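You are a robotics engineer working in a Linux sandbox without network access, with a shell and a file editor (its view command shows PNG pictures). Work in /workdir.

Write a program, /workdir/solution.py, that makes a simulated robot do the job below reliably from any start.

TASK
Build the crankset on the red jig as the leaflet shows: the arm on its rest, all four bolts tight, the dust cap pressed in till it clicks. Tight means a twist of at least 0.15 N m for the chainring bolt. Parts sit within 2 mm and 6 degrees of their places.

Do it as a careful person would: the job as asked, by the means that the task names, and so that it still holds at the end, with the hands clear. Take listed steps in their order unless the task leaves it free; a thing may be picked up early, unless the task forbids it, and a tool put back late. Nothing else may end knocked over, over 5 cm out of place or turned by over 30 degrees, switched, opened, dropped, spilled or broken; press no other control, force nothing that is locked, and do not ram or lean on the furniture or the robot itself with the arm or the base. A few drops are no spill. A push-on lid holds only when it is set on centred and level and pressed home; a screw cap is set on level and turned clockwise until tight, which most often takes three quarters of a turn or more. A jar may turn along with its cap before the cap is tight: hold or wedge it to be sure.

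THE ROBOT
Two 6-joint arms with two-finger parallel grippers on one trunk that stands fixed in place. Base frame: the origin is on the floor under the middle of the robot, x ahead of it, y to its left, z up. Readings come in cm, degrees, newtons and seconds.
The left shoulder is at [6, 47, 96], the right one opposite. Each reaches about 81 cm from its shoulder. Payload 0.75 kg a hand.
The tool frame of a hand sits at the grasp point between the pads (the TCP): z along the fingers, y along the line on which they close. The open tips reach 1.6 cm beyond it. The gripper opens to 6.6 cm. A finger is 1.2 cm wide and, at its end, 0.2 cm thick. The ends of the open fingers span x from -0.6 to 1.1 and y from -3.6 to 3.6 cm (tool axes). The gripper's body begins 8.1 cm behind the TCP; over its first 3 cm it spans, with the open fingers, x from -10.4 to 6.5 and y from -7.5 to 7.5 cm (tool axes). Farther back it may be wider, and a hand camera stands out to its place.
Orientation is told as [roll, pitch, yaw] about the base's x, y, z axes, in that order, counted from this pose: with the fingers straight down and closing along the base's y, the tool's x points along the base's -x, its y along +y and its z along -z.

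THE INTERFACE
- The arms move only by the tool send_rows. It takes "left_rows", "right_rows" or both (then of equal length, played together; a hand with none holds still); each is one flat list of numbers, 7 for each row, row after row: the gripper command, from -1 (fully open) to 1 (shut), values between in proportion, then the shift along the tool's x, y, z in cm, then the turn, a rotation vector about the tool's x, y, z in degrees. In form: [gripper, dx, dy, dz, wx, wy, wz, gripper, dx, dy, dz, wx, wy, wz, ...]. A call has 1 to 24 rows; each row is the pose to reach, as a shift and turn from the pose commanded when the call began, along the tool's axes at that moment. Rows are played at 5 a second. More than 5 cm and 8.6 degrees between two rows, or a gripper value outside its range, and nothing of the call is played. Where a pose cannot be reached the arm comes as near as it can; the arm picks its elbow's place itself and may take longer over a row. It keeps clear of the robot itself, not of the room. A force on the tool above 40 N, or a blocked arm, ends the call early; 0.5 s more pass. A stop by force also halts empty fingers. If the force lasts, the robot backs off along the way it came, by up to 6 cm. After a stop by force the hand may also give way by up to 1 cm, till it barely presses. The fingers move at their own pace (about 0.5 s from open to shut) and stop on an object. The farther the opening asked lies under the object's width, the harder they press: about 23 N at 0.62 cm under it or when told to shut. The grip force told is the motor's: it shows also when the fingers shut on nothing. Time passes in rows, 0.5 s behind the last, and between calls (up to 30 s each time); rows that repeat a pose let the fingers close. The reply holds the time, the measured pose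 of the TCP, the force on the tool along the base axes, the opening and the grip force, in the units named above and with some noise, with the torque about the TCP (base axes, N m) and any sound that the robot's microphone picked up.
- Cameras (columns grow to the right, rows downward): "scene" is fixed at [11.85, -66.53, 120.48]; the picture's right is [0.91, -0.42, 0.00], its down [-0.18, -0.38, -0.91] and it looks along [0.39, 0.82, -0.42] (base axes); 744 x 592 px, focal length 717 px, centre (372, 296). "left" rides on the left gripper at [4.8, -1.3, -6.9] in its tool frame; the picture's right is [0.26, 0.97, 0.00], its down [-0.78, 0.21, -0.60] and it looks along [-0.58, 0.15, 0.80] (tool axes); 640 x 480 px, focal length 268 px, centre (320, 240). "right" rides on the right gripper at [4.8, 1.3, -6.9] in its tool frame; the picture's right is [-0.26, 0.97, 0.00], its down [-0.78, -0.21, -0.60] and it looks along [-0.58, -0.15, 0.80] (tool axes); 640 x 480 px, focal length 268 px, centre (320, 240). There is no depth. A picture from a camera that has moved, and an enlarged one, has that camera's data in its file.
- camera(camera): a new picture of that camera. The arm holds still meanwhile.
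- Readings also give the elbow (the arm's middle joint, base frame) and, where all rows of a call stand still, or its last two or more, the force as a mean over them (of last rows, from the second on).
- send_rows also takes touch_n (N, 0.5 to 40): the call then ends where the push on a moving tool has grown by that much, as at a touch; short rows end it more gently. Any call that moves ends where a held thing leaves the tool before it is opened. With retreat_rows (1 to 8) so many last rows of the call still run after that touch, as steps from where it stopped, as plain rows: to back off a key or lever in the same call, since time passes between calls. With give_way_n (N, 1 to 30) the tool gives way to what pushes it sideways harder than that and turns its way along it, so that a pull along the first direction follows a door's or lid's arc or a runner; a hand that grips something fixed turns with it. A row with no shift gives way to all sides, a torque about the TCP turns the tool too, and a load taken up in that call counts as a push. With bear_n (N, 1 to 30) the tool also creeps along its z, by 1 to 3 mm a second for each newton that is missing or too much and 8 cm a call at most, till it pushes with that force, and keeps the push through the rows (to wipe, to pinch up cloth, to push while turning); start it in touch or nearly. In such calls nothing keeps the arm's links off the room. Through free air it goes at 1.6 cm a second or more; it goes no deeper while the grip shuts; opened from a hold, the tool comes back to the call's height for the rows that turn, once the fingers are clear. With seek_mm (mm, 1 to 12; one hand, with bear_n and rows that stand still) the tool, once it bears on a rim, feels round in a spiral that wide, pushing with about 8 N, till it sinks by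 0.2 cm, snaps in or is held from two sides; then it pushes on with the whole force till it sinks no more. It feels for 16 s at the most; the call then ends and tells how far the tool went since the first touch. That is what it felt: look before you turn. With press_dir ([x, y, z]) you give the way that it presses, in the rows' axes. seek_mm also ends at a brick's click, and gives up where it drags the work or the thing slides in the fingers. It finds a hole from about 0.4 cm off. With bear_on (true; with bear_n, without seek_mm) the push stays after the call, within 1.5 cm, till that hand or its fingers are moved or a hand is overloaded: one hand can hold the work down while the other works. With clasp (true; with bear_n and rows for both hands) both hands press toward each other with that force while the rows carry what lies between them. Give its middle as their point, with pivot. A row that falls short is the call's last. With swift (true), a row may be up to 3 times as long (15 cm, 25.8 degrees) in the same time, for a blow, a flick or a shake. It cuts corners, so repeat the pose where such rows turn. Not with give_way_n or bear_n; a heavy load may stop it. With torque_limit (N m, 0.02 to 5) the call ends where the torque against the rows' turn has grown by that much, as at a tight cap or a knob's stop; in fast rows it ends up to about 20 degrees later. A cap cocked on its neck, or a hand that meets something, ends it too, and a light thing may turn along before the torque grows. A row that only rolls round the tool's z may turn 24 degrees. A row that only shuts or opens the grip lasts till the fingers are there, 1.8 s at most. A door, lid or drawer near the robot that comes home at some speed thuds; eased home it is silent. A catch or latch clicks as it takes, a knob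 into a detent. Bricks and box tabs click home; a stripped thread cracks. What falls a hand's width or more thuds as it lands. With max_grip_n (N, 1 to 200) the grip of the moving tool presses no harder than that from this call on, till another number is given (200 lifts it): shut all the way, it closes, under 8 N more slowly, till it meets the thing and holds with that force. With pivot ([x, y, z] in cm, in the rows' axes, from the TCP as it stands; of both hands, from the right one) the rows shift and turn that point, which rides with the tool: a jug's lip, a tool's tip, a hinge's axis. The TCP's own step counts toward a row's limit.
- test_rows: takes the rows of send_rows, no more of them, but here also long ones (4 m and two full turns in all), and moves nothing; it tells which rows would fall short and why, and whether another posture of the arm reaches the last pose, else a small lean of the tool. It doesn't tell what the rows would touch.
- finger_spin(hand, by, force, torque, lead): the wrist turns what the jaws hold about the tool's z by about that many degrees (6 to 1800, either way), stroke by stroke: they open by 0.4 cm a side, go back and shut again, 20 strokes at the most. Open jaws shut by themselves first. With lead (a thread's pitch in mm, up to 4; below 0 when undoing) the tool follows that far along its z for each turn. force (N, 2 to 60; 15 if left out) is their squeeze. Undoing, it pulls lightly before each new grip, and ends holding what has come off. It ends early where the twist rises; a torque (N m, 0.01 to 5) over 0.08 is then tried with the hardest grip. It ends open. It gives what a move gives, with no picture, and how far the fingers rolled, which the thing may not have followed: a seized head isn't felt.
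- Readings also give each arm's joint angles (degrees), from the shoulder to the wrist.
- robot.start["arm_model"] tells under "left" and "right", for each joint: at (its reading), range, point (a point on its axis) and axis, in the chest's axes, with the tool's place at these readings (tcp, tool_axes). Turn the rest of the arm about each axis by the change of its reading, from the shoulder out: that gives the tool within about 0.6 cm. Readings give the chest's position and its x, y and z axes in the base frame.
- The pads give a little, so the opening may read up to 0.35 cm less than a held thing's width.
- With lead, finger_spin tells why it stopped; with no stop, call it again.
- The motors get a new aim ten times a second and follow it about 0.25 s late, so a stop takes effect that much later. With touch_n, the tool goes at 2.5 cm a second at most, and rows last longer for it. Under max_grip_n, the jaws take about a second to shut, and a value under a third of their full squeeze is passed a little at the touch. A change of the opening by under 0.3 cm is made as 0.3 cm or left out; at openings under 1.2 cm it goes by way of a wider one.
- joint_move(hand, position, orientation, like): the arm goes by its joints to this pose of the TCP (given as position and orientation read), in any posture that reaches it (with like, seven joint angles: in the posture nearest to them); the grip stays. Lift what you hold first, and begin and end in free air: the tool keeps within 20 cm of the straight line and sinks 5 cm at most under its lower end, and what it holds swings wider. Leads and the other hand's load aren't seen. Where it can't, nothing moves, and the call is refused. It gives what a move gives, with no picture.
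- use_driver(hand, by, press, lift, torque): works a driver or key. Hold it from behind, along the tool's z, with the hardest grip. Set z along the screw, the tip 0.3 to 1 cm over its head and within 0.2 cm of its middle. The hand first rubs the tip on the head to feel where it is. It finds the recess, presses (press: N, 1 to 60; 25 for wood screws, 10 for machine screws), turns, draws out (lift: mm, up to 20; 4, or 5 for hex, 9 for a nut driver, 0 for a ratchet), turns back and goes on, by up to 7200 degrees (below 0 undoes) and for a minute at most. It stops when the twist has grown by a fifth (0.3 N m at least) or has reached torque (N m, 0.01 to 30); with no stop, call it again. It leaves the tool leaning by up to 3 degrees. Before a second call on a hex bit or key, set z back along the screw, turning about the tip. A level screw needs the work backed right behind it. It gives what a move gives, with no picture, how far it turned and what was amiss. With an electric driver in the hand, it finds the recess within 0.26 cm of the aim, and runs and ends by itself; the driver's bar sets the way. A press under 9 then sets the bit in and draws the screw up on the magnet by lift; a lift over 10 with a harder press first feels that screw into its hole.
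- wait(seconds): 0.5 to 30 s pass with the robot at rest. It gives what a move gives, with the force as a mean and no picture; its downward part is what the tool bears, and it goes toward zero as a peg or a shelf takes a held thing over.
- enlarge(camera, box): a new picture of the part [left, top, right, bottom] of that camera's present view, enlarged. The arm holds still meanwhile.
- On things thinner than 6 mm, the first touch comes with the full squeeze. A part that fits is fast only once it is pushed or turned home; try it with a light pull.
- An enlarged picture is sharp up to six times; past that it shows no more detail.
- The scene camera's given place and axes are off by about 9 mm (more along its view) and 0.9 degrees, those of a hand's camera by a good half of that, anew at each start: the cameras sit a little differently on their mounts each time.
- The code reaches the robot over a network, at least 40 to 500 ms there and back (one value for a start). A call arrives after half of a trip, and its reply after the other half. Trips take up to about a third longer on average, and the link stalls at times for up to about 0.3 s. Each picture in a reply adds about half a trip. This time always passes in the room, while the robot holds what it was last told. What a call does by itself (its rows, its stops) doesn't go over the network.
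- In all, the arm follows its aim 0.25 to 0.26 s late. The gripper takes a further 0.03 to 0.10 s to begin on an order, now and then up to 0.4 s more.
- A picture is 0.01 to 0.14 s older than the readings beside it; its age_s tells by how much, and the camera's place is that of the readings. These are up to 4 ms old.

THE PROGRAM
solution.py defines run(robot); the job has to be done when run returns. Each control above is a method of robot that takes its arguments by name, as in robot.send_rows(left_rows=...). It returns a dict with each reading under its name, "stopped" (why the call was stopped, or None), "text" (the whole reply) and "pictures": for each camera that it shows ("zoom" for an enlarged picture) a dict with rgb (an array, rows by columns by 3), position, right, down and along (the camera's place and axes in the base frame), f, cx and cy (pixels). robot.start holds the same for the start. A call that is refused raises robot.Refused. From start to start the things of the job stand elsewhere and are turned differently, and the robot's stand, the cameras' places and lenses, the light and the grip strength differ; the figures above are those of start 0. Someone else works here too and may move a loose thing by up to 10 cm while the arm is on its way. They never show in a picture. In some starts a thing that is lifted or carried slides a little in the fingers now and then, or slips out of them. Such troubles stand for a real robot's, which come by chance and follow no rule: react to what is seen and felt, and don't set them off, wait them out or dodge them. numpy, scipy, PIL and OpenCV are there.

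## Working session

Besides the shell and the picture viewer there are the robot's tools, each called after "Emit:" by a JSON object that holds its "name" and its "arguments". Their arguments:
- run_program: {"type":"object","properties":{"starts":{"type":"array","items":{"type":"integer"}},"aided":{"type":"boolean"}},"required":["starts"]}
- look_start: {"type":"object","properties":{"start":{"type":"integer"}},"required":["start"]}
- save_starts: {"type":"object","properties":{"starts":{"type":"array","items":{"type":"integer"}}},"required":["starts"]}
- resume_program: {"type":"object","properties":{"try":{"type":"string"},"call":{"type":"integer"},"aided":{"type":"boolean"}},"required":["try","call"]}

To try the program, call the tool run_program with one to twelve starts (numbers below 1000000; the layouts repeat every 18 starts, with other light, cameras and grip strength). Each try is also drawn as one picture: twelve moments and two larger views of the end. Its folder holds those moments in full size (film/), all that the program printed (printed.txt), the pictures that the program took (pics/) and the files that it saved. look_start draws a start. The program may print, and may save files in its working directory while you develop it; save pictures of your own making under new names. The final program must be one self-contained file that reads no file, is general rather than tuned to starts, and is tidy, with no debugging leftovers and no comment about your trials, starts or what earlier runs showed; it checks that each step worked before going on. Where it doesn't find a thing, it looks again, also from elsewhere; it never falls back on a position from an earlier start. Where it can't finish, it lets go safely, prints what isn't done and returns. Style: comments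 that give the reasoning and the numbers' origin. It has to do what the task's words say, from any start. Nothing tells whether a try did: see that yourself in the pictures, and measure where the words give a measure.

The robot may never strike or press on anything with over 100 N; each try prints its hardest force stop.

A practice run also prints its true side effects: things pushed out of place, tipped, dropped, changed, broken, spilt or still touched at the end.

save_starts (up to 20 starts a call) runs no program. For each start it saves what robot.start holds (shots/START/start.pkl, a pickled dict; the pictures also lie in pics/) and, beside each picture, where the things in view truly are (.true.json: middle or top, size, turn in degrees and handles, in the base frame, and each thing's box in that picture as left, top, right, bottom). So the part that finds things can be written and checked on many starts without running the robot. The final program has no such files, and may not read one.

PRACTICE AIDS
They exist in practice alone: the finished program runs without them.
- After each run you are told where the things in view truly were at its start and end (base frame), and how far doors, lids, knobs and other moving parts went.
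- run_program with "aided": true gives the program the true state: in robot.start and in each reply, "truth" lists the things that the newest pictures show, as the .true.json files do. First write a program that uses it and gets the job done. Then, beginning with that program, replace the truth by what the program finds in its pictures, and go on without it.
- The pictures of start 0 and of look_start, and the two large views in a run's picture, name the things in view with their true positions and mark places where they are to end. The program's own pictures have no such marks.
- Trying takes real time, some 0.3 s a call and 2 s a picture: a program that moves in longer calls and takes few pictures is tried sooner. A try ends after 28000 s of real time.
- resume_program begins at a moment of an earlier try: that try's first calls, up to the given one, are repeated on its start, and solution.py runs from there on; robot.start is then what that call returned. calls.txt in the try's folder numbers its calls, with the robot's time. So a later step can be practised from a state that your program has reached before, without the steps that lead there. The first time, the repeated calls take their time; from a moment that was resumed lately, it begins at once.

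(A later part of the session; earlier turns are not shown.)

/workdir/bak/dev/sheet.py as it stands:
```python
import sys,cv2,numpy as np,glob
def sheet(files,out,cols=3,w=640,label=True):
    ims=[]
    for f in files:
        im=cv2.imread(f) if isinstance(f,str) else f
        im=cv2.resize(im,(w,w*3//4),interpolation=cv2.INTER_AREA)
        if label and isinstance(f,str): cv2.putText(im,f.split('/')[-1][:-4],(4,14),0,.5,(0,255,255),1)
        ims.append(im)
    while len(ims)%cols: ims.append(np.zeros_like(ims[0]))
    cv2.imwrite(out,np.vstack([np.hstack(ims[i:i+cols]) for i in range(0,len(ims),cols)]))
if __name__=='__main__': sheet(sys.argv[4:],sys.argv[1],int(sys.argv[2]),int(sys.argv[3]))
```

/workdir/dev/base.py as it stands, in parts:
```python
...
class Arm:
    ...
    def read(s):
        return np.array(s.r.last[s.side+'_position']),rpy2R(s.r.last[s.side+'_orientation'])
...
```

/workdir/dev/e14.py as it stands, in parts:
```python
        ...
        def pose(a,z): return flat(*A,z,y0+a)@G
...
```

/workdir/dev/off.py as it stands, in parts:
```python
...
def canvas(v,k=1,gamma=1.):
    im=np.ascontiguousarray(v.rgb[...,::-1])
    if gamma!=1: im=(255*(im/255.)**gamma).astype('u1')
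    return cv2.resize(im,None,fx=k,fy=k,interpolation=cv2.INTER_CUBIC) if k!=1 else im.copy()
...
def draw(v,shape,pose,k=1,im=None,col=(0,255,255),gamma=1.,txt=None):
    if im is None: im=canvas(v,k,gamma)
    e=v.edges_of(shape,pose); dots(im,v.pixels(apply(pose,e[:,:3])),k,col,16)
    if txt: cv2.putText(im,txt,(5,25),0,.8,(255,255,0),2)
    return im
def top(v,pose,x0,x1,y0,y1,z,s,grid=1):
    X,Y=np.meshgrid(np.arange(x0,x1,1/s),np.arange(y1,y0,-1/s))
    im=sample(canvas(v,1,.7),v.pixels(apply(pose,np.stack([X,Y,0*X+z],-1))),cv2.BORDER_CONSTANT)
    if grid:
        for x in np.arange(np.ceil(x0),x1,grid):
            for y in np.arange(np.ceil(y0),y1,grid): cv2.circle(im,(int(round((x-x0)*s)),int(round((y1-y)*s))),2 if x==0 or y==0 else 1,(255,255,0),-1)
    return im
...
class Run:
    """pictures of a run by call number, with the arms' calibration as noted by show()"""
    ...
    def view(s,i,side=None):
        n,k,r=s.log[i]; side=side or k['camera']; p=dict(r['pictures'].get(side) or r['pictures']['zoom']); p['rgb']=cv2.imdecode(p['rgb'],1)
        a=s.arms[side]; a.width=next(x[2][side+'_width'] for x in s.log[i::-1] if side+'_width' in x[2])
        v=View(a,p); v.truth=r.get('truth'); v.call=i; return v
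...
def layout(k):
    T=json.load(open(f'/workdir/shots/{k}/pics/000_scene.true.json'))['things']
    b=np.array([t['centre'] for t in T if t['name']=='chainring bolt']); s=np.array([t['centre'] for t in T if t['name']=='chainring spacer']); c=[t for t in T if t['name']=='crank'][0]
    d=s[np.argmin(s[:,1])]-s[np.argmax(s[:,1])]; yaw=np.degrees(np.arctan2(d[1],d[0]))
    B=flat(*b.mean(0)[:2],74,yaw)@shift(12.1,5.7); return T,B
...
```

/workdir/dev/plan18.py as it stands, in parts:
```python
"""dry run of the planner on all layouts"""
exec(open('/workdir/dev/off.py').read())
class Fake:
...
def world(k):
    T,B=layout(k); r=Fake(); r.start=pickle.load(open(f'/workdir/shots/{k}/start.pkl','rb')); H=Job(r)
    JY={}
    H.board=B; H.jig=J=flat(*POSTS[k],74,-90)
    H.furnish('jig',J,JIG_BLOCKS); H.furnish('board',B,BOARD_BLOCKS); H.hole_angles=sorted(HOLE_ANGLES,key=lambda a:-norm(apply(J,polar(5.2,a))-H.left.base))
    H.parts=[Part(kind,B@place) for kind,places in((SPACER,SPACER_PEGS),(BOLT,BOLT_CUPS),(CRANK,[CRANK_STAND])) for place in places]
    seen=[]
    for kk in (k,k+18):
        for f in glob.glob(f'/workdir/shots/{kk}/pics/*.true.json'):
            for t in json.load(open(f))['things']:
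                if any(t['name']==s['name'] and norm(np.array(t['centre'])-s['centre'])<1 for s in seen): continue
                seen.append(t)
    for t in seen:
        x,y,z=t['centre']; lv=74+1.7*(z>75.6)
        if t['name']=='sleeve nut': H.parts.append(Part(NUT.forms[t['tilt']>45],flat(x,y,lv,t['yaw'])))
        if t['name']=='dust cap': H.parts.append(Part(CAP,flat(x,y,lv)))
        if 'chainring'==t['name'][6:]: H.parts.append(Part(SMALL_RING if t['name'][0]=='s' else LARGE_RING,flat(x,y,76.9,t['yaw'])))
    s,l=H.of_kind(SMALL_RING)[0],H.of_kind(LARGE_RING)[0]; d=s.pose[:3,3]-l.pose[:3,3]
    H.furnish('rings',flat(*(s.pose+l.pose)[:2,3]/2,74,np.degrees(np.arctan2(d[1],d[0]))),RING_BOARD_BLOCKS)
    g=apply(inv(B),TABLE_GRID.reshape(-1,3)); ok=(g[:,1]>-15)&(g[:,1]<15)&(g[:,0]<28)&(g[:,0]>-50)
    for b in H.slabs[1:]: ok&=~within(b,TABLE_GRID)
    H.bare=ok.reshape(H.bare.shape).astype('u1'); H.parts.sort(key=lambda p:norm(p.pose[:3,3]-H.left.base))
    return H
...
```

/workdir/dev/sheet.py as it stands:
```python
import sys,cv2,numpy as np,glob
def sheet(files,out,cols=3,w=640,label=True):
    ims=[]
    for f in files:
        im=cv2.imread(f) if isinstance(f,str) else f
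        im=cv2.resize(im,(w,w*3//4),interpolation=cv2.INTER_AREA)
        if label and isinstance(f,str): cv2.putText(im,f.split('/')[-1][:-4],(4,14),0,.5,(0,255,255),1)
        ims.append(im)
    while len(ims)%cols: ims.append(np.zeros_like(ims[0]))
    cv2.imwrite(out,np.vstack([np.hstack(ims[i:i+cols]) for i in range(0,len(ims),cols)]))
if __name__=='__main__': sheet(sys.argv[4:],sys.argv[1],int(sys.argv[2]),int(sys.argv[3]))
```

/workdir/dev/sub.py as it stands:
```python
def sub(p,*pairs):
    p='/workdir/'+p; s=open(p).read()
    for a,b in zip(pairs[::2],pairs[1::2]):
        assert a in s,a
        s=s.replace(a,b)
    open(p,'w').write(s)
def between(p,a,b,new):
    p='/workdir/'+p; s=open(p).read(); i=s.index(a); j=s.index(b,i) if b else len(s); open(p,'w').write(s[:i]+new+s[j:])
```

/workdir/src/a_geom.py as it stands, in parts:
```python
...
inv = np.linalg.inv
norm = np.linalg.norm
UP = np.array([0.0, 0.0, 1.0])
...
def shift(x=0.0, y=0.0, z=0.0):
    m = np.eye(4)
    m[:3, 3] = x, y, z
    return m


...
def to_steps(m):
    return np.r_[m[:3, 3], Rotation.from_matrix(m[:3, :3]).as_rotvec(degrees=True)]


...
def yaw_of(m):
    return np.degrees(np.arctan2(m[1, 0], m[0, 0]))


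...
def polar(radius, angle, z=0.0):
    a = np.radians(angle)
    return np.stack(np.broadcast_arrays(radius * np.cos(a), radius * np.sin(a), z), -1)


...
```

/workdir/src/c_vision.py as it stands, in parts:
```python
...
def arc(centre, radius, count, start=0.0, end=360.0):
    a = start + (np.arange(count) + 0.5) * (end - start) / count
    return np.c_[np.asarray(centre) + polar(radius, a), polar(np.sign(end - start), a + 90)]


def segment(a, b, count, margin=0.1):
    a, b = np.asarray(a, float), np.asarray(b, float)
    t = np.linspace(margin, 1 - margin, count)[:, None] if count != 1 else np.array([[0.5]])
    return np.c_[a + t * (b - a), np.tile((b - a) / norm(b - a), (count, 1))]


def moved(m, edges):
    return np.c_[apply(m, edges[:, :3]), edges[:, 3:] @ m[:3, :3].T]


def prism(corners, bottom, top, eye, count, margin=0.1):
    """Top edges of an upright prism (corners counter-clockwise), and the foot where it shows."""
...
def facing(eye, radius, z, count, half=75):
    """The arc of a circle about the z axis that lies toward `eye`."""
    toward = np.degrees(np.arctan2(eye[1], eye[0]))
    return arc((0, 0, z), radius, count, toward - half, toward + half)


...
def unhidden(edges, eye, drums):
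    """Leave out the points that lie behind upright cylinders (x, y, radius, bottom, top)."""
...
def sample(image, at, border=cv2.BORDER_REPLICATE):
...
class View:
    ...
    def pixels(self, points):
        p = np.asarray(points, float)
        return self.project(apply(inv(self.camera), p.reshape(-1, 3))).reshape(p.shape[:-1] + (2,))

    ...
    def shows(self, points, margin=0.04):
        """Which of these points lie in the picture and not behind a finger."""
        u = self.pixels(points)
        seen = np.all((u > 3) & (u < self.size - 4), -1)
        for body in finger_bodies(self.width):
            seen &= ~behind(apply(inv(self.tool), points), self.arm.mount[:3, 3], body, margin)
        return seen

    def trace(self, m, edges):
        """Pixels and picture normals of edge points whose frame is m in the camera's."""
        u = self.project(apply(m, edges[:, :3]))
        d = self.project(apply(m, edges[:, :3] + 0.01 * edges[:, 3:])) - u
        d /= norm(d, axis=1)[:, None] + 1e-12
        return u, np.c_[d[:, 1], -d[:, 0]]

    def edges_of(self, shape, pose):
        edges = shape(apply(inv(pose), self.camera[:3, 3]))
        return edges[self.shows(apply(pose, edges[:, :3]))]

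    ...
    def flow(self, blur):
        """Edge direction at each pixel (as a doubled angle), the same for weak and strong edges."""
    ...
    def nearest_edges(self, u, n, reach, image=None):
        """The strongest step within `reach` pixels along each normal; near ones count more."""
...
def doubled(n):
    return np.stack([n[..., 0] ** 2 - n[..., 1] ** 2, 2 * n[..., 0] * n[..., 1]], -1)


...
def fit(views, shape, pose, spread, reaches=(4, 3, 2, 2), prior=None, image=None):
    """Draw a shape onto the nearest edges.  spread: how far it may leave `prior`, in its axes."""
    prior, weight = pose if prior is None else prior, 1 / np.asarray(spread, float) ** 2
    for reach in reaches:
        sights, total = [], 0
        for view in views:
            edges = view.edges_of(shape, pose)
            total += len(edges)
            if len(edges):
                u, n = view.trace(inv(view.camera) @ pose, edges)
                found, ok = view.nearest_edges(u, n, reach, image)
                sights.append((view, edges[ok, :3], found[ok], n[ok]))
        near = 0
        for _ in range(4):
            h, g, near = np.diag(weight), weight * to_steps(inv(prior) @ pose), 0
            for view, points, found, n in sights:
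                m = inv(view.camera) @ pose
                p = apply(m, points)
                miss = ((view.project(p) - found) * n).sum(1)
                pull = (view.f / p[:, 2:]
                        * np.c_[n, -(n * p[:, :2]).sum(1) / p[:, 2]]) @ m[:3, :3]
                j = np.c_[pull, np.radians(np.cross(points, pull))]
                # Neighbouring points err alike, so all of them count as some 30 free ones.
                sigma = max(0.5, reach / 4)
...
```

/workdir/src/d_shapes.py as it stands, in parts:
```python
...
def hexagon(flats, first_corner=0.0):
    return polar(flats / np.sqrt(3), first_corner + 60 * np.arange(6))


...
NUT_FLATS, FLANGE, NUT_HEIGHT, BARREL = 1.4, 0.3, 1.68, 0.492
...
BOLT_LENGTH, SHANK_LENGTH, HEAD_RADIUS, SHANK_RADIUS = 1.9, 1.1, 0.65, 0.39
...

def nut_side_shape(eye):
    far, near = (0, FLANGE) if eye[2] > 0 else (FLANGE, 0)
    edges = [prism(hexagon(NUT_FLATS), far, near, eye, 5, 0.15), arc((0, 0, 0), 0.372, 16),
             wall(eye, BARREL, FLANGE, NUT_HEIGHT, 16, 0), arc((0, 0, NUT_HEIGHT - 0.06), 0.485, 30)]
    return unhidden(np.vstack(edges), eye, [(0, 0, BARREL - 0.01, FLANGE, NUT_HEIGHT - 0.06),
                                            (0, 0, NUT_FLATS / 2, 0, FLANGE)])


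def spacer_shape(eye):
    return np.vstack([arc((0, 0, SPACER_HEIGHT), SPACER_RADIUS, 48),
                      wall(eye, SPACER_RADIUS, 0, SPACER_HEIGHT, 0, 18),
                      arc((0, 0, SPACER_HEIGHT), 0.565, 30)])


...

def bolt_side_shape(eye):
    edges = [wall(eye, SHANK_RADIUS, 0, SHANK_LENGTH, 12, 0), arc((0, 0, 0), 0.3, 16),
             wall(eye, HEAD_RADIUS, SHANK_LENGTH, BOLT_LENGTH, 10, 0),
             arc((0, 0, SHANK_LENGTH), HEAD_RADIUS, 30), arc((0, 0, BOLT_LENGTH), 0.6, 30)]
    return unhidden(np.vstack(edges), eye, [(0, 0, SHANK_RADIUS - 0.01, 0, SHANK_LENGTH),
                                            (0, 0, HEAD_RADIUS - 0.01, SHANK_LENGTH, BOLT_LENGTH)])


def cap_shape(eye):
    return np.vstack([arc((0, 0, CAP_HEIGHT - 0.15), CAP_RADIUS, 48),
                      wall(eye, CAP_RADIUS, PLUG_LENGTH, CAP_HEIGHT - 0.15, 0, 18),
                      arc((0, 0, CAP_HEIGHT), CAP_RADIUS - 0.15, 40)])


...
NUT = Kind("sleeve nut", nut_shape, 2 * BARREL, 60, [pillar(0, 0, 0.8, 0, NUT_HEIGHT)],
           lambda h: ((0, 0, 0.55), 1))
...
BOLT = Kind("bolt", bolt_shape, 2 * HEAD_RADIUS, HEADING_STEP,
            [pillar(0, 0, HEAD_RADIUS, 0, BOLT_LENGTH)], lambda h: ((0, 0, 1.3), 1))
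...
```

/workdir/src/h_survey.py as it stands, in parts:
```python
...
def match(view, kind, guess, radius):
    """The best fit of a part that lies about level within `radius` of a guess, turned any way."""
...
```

View /tmp/a.png

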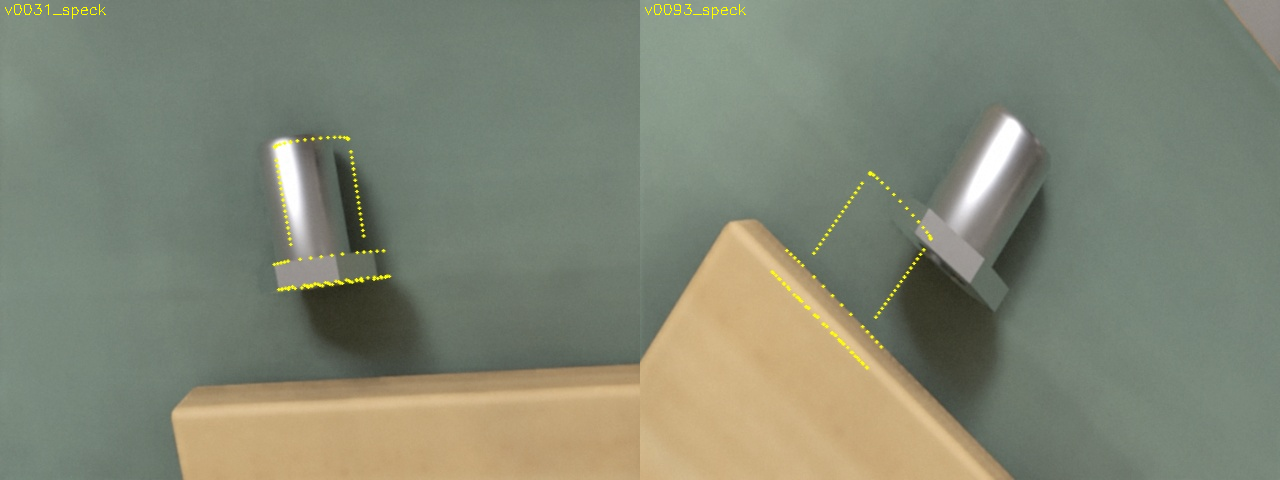

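```bash
cd /workdir; cat > /tmp/ly.py <<'E'
exec(open('/workdir/dev/off.py').read())
LY={6:(30.4,-45.4,74.6),12:(44.8,-50.2,74.6),2:(55,-29.5,74.6)}
ims=[]
for d in sorted(glob.glob('/workdir/runs/01[1-9]_*')+glob.glob('/workdir/runs/02[0-4]_*')):
    if not os.path.exists(d+'/log.pk'): continue
    k=int(d.split('start')[1])%18
    try: R=Run(d)
    except Exception as e: continue
    n=0
    for i in R.pics:
        nm,kw,r=R.log[i]
        if nm!='enlarge' or kw['camera']=='scene': continue
        P=[('nut',LY[k])] if k in LY and not r.get('truth') else [(t['name'][-4:],t['centre']) for t in r.get('truth') or () if t['name'] in('sleeve nut','chainring bolt') and t['tilt']>45]
        if not P: continue
        v=R.view(i)
        for name,p in P:
            if v.shows(np.array([p]))[0] and np.all(np.abs(v.pixels(np.array(p))-(320,240))<(250,170)):
                im=canvas(v,.5,.7); cv2.putText(im,'%s %d %s'%(d[14:],i,name),(3,15),0,.5,(255,255,0),1); ims.append(im); n+=1
    if n: print(d,n)
ims=ims[:20]; ims+=[0*ims[0]]*(-len(ims)%5)
cv2.imwrite('/tmp/a.png',np.vstack([np.hstack(ims[i:i+5]) for i in range(0,len(ims),5)]))
E
rm -f /tmp/a.png; python3 /tmp/ly.py; grep -n "MISHAP\|GIVE" runs/024_start1/dbg.txt | cut -c1-150
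```

```text
/workdir/runs/011_start12 1
/workdir/runs/011_start6 1
/workdir/runs/012_start12 1
/workdir/runs/019_start0 2
/workdir/runs/021_start24 2
285:[388 617] MISHAP the bolt does not go in
355:[479 755] MISHAP the bolt does not go in
358:[484 762] MISHAP the left arm stopped: stopped in row 5 (left hand): the force on the tool passed its limit at 46 N (the readings are from after t
361:[489 768] MISHAP the left arm stopped: stopped in row 3 (left hand): the held thing left the tool; the commanded pose is now the measured one
432:[593 907] GIVE UP the bolt is nowhere to be seen
```

View /tmp/a.png

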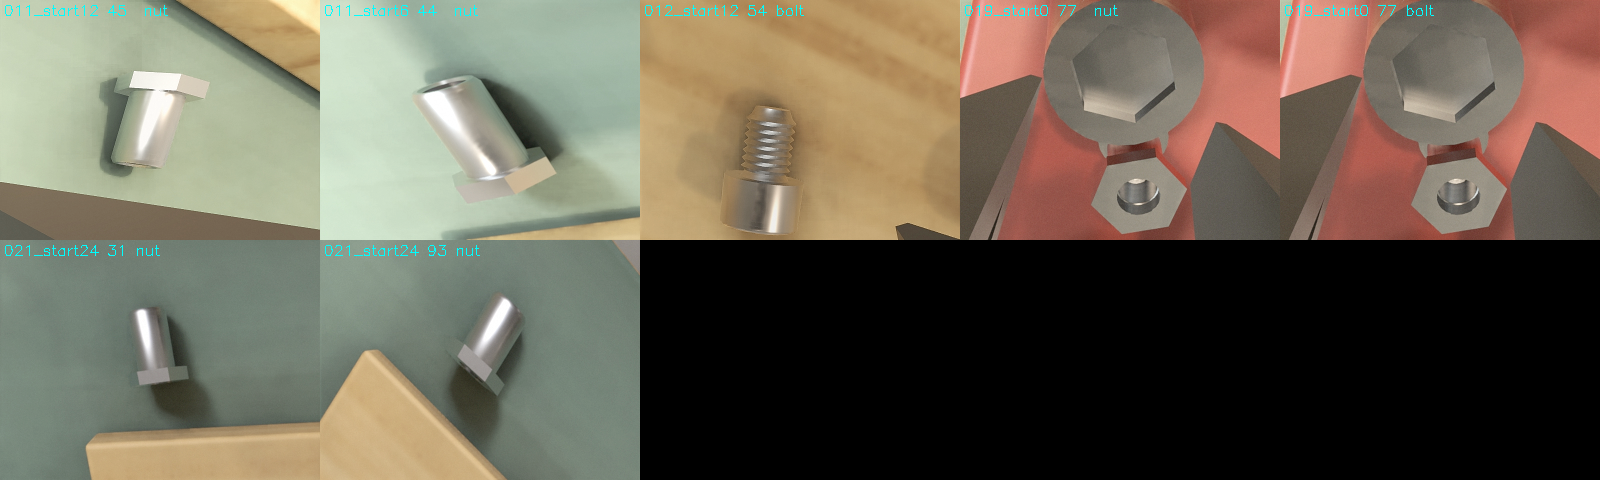

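```bash
cd /workdir; cat > /tmp/ed.py <<'E'
exec(open('dev/sub.py').read())
sub('src/c_vision.py','''def moved(m, edges):''','''def shading(lines):
    """Lines along which shades run, without an edge at a known place; short directions mark them."""
    return np.vstack(lines) * (1, 1, 1, 0.5, 0.5, 0.5)


def moved(m, edges):''',
'''        sights, total = [], 0
        for view in views:
            edges = view.edges_of(shape, pose)
            total += len(edges)
            if len(edges):
                u, n = view.trace(inv(view.camera) @ pose, edges)
                found, ok = view.nearest_edges(u, n, reach, image)
                sights.append((view, edges[ok, :3], found[ok], n[ok]))
        near = 0
        for _ in range(4):
            h, g, near = np.diag(weight), weight * to_steps(inv(prior) @ pose), 0
''','''        sights, total, shaded = [], 0, 0
        for view in views:
            edges = view.edges_of(shape, pose)
            total += len(edges)
            if len(edges):
                u, n = view.trace(inv(view.camera) @ pose, edges)
                found, ok = view.nearest_edges(u, n, reach, image)
                soft = norm(edges[:, 3:], axis=1) < 0.7
                if soft.any():
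                    shaded += ((sample(view.flow(2), u) * doubled(n)).sum(1)[soft] > 0.4).sum()
                sights.append((view, edges[ok & ~soft, :3], found[ok & ~soft], n[ok & ~soft]))
        for _ in range(4):
            h, g, near = np.diag(weight), weight * to_steps(inv(prior) @ pose), shaded
''')
between('src/d_shapes.py','def nut_side_shape(eye):','def spacer_shape','''def sheen(eye, radius, bottom, top, count):
    """A lying cylinder mirrors the table at its sides, which hides them, and the room on top."""
    toward = np.degrees(np.arctan2(eye[1], eye[0]))
    return shading([segment(polar(radius, toward + a, bottom), polar(radius, toward + a, top), count)
                    for a in (-40, -20, 0, 20, 40)])


def nut_side_shape(eye):
    far, near = (0, FLANGE) if eye[2] > 0 else (FLANGE, 0)
    corners = hexagon(NUT_FLATS)
    edges = [prism(corners, far, near, eye, 6, 0.15), arc((0, 0, 0), 0.372, 12),
             sheen(eye, BARREL, FLANGE, NUT_HEIGHT, 9), arc((0, 0, NUT_HEIGHT - 0.06), 0.485, 24)]
    edges += [segment(c, c + FLANGE * UP, 4, 0.2) for c in corners]
    return unhidden(np.vstack(edges), eye, [(0, 0, BARREL - 0.01, FLANGE, NUT_HEIGHT - 0.06),
                                            (0, 0, NUT_FLATS / 2, 0, FLANGE)])


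''')
between('src/d_shapes.py','def bolt_side_shape(eye):','def cap_shape','''def bolt_side_shape(eye):
    threads = shading([facing(eye, SHANK_RADIUS, z, 5, 45) for z in np.linspace(0.3, 1.0, 7)])
    edges = [threads, sheen(eye, HEAD_RADIUS, SHANK_LENGTH, BOLT_LENGTH - 0.1, 6),
             arc((0, 0, 0), 0.24, 12), arc((0, 0, SHANK_LENGTH), HEAD_RADIUS, 30),
             arc((0, 0, BOLT_LENGTH), 0.6, 30)]
    return unhidden(np.vstack(edges), eye, [(0, 0, SHANK_RADIUS - 0.01, 0, SHANK_LENGTH),
                                            (0, 0, HEAD_RADIUS - 0.01, SHANK_LENGTH, BOLT_LENGTH)])


''')
E
python3 /tmp/ed.py; cat > /tmp/ly2.py <<'E'
exec(open('/workdir/dev/off.py').read())
ims=[]
for d,i,K,p in (('011_start12',45,NUT,(44.8,-50.2,74)),('011_start6',44,NUT,(30.4,-45.4,74)),('021_start24',31,NUT,(30.4,-45.4,74)),('021_start24',93,NUT,(30.4,-45.4,74)),('012_start12',54,BOLT,None)):
    v=Run(d).view(i)
    if p is None: t=[t for t in v.truth if t['name']=='chainring bolt' and t['tilt']>45][0]; p=(*t['centre'][:2],74+1.7*(t['centre'][2]>75.6))
    t0=time.time(); F=[match(v,f,shift(*p)@shift(.3,-.3),1.0) for f in K.forms]; f=F[1]
    print(d,i,'%.2f %.2f'%(F[0].share,f.share),f.seen,f.pose[:3,3]-p,round(yaw_of(f.pose)),'%.1fs'%(time.time()-t0))
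    ims.append(draw(v,K.forms[1].shape,f.pose,gamma=.7))
ims.append(0*ims[0]); cv2.imwrite('/tmp/a.png',np.vstack([np.hstack(ims[:3]),np.hstack(ims[3:])]))
E
rm -f /tmp/a.png; python3 /tmp/ly2.py
```

```text
011_start12 45 0.17 0.57 131 [-0.1  -0.11  0.05] 100 0.8s
011_start6 44 0.24 0.64 131 [ 0.04 -0.06  0.1 ] 4 1.1s
021_start24 31 0.17 0.49 140 [0.01 0.   0.05] 4 0.7s
021_start24 93 0.20 0.59 141 [0.05 0.03 0.09] 4 0.7s
012_start12 54 0.26 0.42 101 [ 0.06  0.31 -0.08] -157 1.4s
```

View /tmp/a.png

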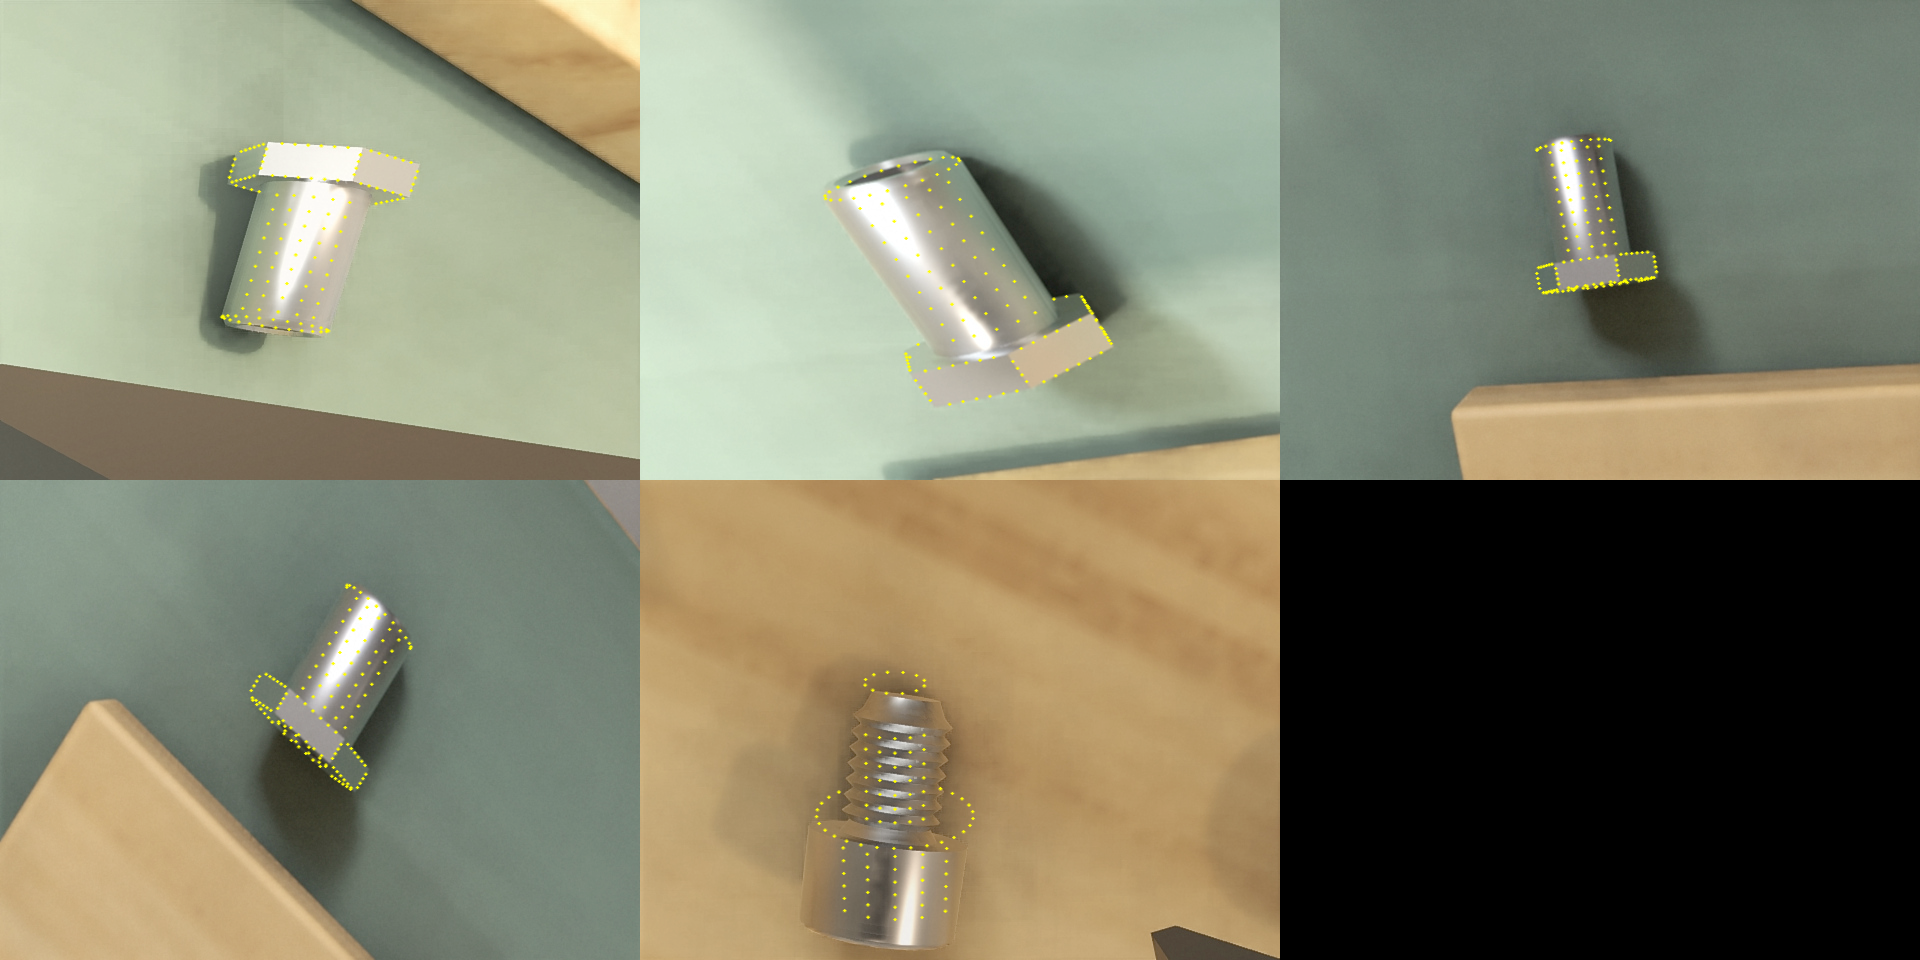

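```bash
cd /workdir; cat > /tmp/ly3.py <<'E'
exec(open('/workdir/dev/off.py').read())
v=Run('012_start12').view(54); print([t for t in v.truth if t['name']=='chainring bolt' and t['tilt']>45])
S=[]
for d in sys.argv[1:]:
    R=Run(d)
    for n in R.shows:
        if n[1]!='speck': continue
        v=R.view(n[2]); p=n[7][0][:3,3]; p=(*p[:2],min((74,75.16,75.7),key=lambda z:abs(z-p[2])))
        F=[match(v,f,shift(*p),1.0) for f in (NUT,NUT.forms[1],BOLT.forms[1])]
        S.append((d[4:],n[2],*[round(f.share,2) for f in F]))
S=sorted(S,key=lambda s:-s[3]); print(len(S)); print(S[:9]); print(sorted(S,key=lambda s:-s[4])[:5]); print('standing',[s[2:] for s in S if s[2]>.5][:30])
E
(python3 /tmp/ly3.py 021_start24 > /tmp/o1 & python3 /tmp/ly3.py 021_start1 021_start13 021_start29 024_start5 024_start1 > /tmp/o2; wait); cat /tmp/o1 /tmp/o2 | sed 's/np.float64//g'
```

```text
[{'name': 'chainring bolt', 'centre': [36.0, -26.1, 76.3], 'size': [1.3, 1.3, 1.9], 'yaw': -69.0, 'tilt': 73, 'foot_top_z': [75.2, 77.3]}]
52
[('start24', 31, (0.15), (0.51), (0.33)), ('start24', 70, (0.32), (0.48), (0.49)), ('start24', 93, (0.19), (0.35), (0.4)), ('start24', 22, (0.73), (0.34), (0.28)), ('start24', 34, (0.24), (0.33), (0.41)), ('start24', 27, (0.12), (0.32), (0.33)), ('start24', 25, (0.17), (0.3), (0.35)), ('start24', 87, (0.15), (0.3), (0.34)), ('start24', 38, (0.1), (0.29), (0.28))]
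[('start24', 70, (0.32), (0.48), (0.49)), ('start24', 34, (0.24), (0.33), (0.41)), ('start24', 93, (0.19), (0.35), (0.4)), ('start24', 67, (0.14), (0.27), (0.39)), ('start24', 72, (0.2), (0.27), (0.37))]
standing [((0.73), (0.34), (0.28)), ((0.83), (0.25), (0.24)), ((0.73), (0.2), (0.28))]
[{'name': 'chainring bolt', 'centre': [36.0, -26.1, 76.3], 'size': [1.3, 1.3, 1.9], 'yaw': -69.0, 'tilt': 73, 'foot_top_z': [75.2, 77.3]}]
143
[('start13', 28, (0.1), (0.34), (0.15)), ('start5', 24, (0.14), (0.34), (0.39)), ('start5', 27, (0.12), (0.34), (0.18)), ('start29', 25, (0.24), (0.32), (0.28)), ('start29', 27, (0.11), (0.32), (0.36)), ('start1', 542, (0.17), (0.31), (0.34)), ('start1', 543, (0.26), (0.31), (0.32)), ('start1', 559, (0.2), (0.31), (0.22)), ('start29', 22, (0.12), (0.3), (0.25))]
[('start5', 346, (0.31), (0.26), (0.55)), ('start5', 229, (0.32), (0.29), (0.49)), ('start5', 268, (0.32), (0.27), (0.49)), ('start5', 306, (0.33), (0.28), (0.48)), ('start5', 24, (0.14), (0.34), (0.39))]
standing [((0.76), (0.3), (0.36)), ((0.83), (0.27), (0.27)), ((0.88), (0.27), (0.3)), ((0.75), (0.27), (0.34)), ((0.74), (0.26), (0.26)), ((0.92), (0.25), (0.26)), ((0.73), (0.24), (0.3)), ((0.69), (0.24), (0.28)), ((0.84), (0.24), (0.31)), ((0.64), (0.23), (0.33)), ((0.79), (0.23), (0.31)), ((0.77), (0.22), (0.24)), ((0.87), (0.21), (0.24)), ((0.7), (0.2), (0.33)), ((0.72), (0.19), (0.28)), ((0.79), (0.19), (0.25)), ((0.63), (0.19), (0.29)), ((0.61), (0.18), (0.27)), ((0.92), (0.18), (0.31)), ((0.93), (0.18), (0.29)), ((0.79), (0.18), (0.26)), ((0.8), (0.17), (0.25)), ((0.9), (0.16), (0.25)), ((0.71), (0.15), (0.28))]
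```

```bash
cd /workdir; wc -l src/*.py; ls dev
```

```text
    92 src/a_geom.py
    87 src/b_kin.py
   296 src/c_vision.py
   308 src/d_shapes.py
   154 src/e_calib.py
    87 src/f_room.py
   322 src/g_arm.py
   203 src/h_survey.py
   234 src/i_handle.py
   209 src/j_key.py
   342 src/k_job.py
    13 src/z_run.py
  2347 total
base.py
cal4.pkl
cal4.py
e1.py
e10.py
e11.py
e12.py
e13.py
e14.py
e15.py
e16.py
e17.py
e18.py
e19.py
e2.py
e20.py
e3.py
e4.py
e5.py
e6.py
e7.py
e8.py
e9.py
fake.py
fitfing.py
fitjig.py
jigposes.pkl
kin.py
kin2.py
log.py
main.py
map.py
mk.sh
mounts.pkl
off.py
plan18.py
sheet.py
sub.py
vis.py
```

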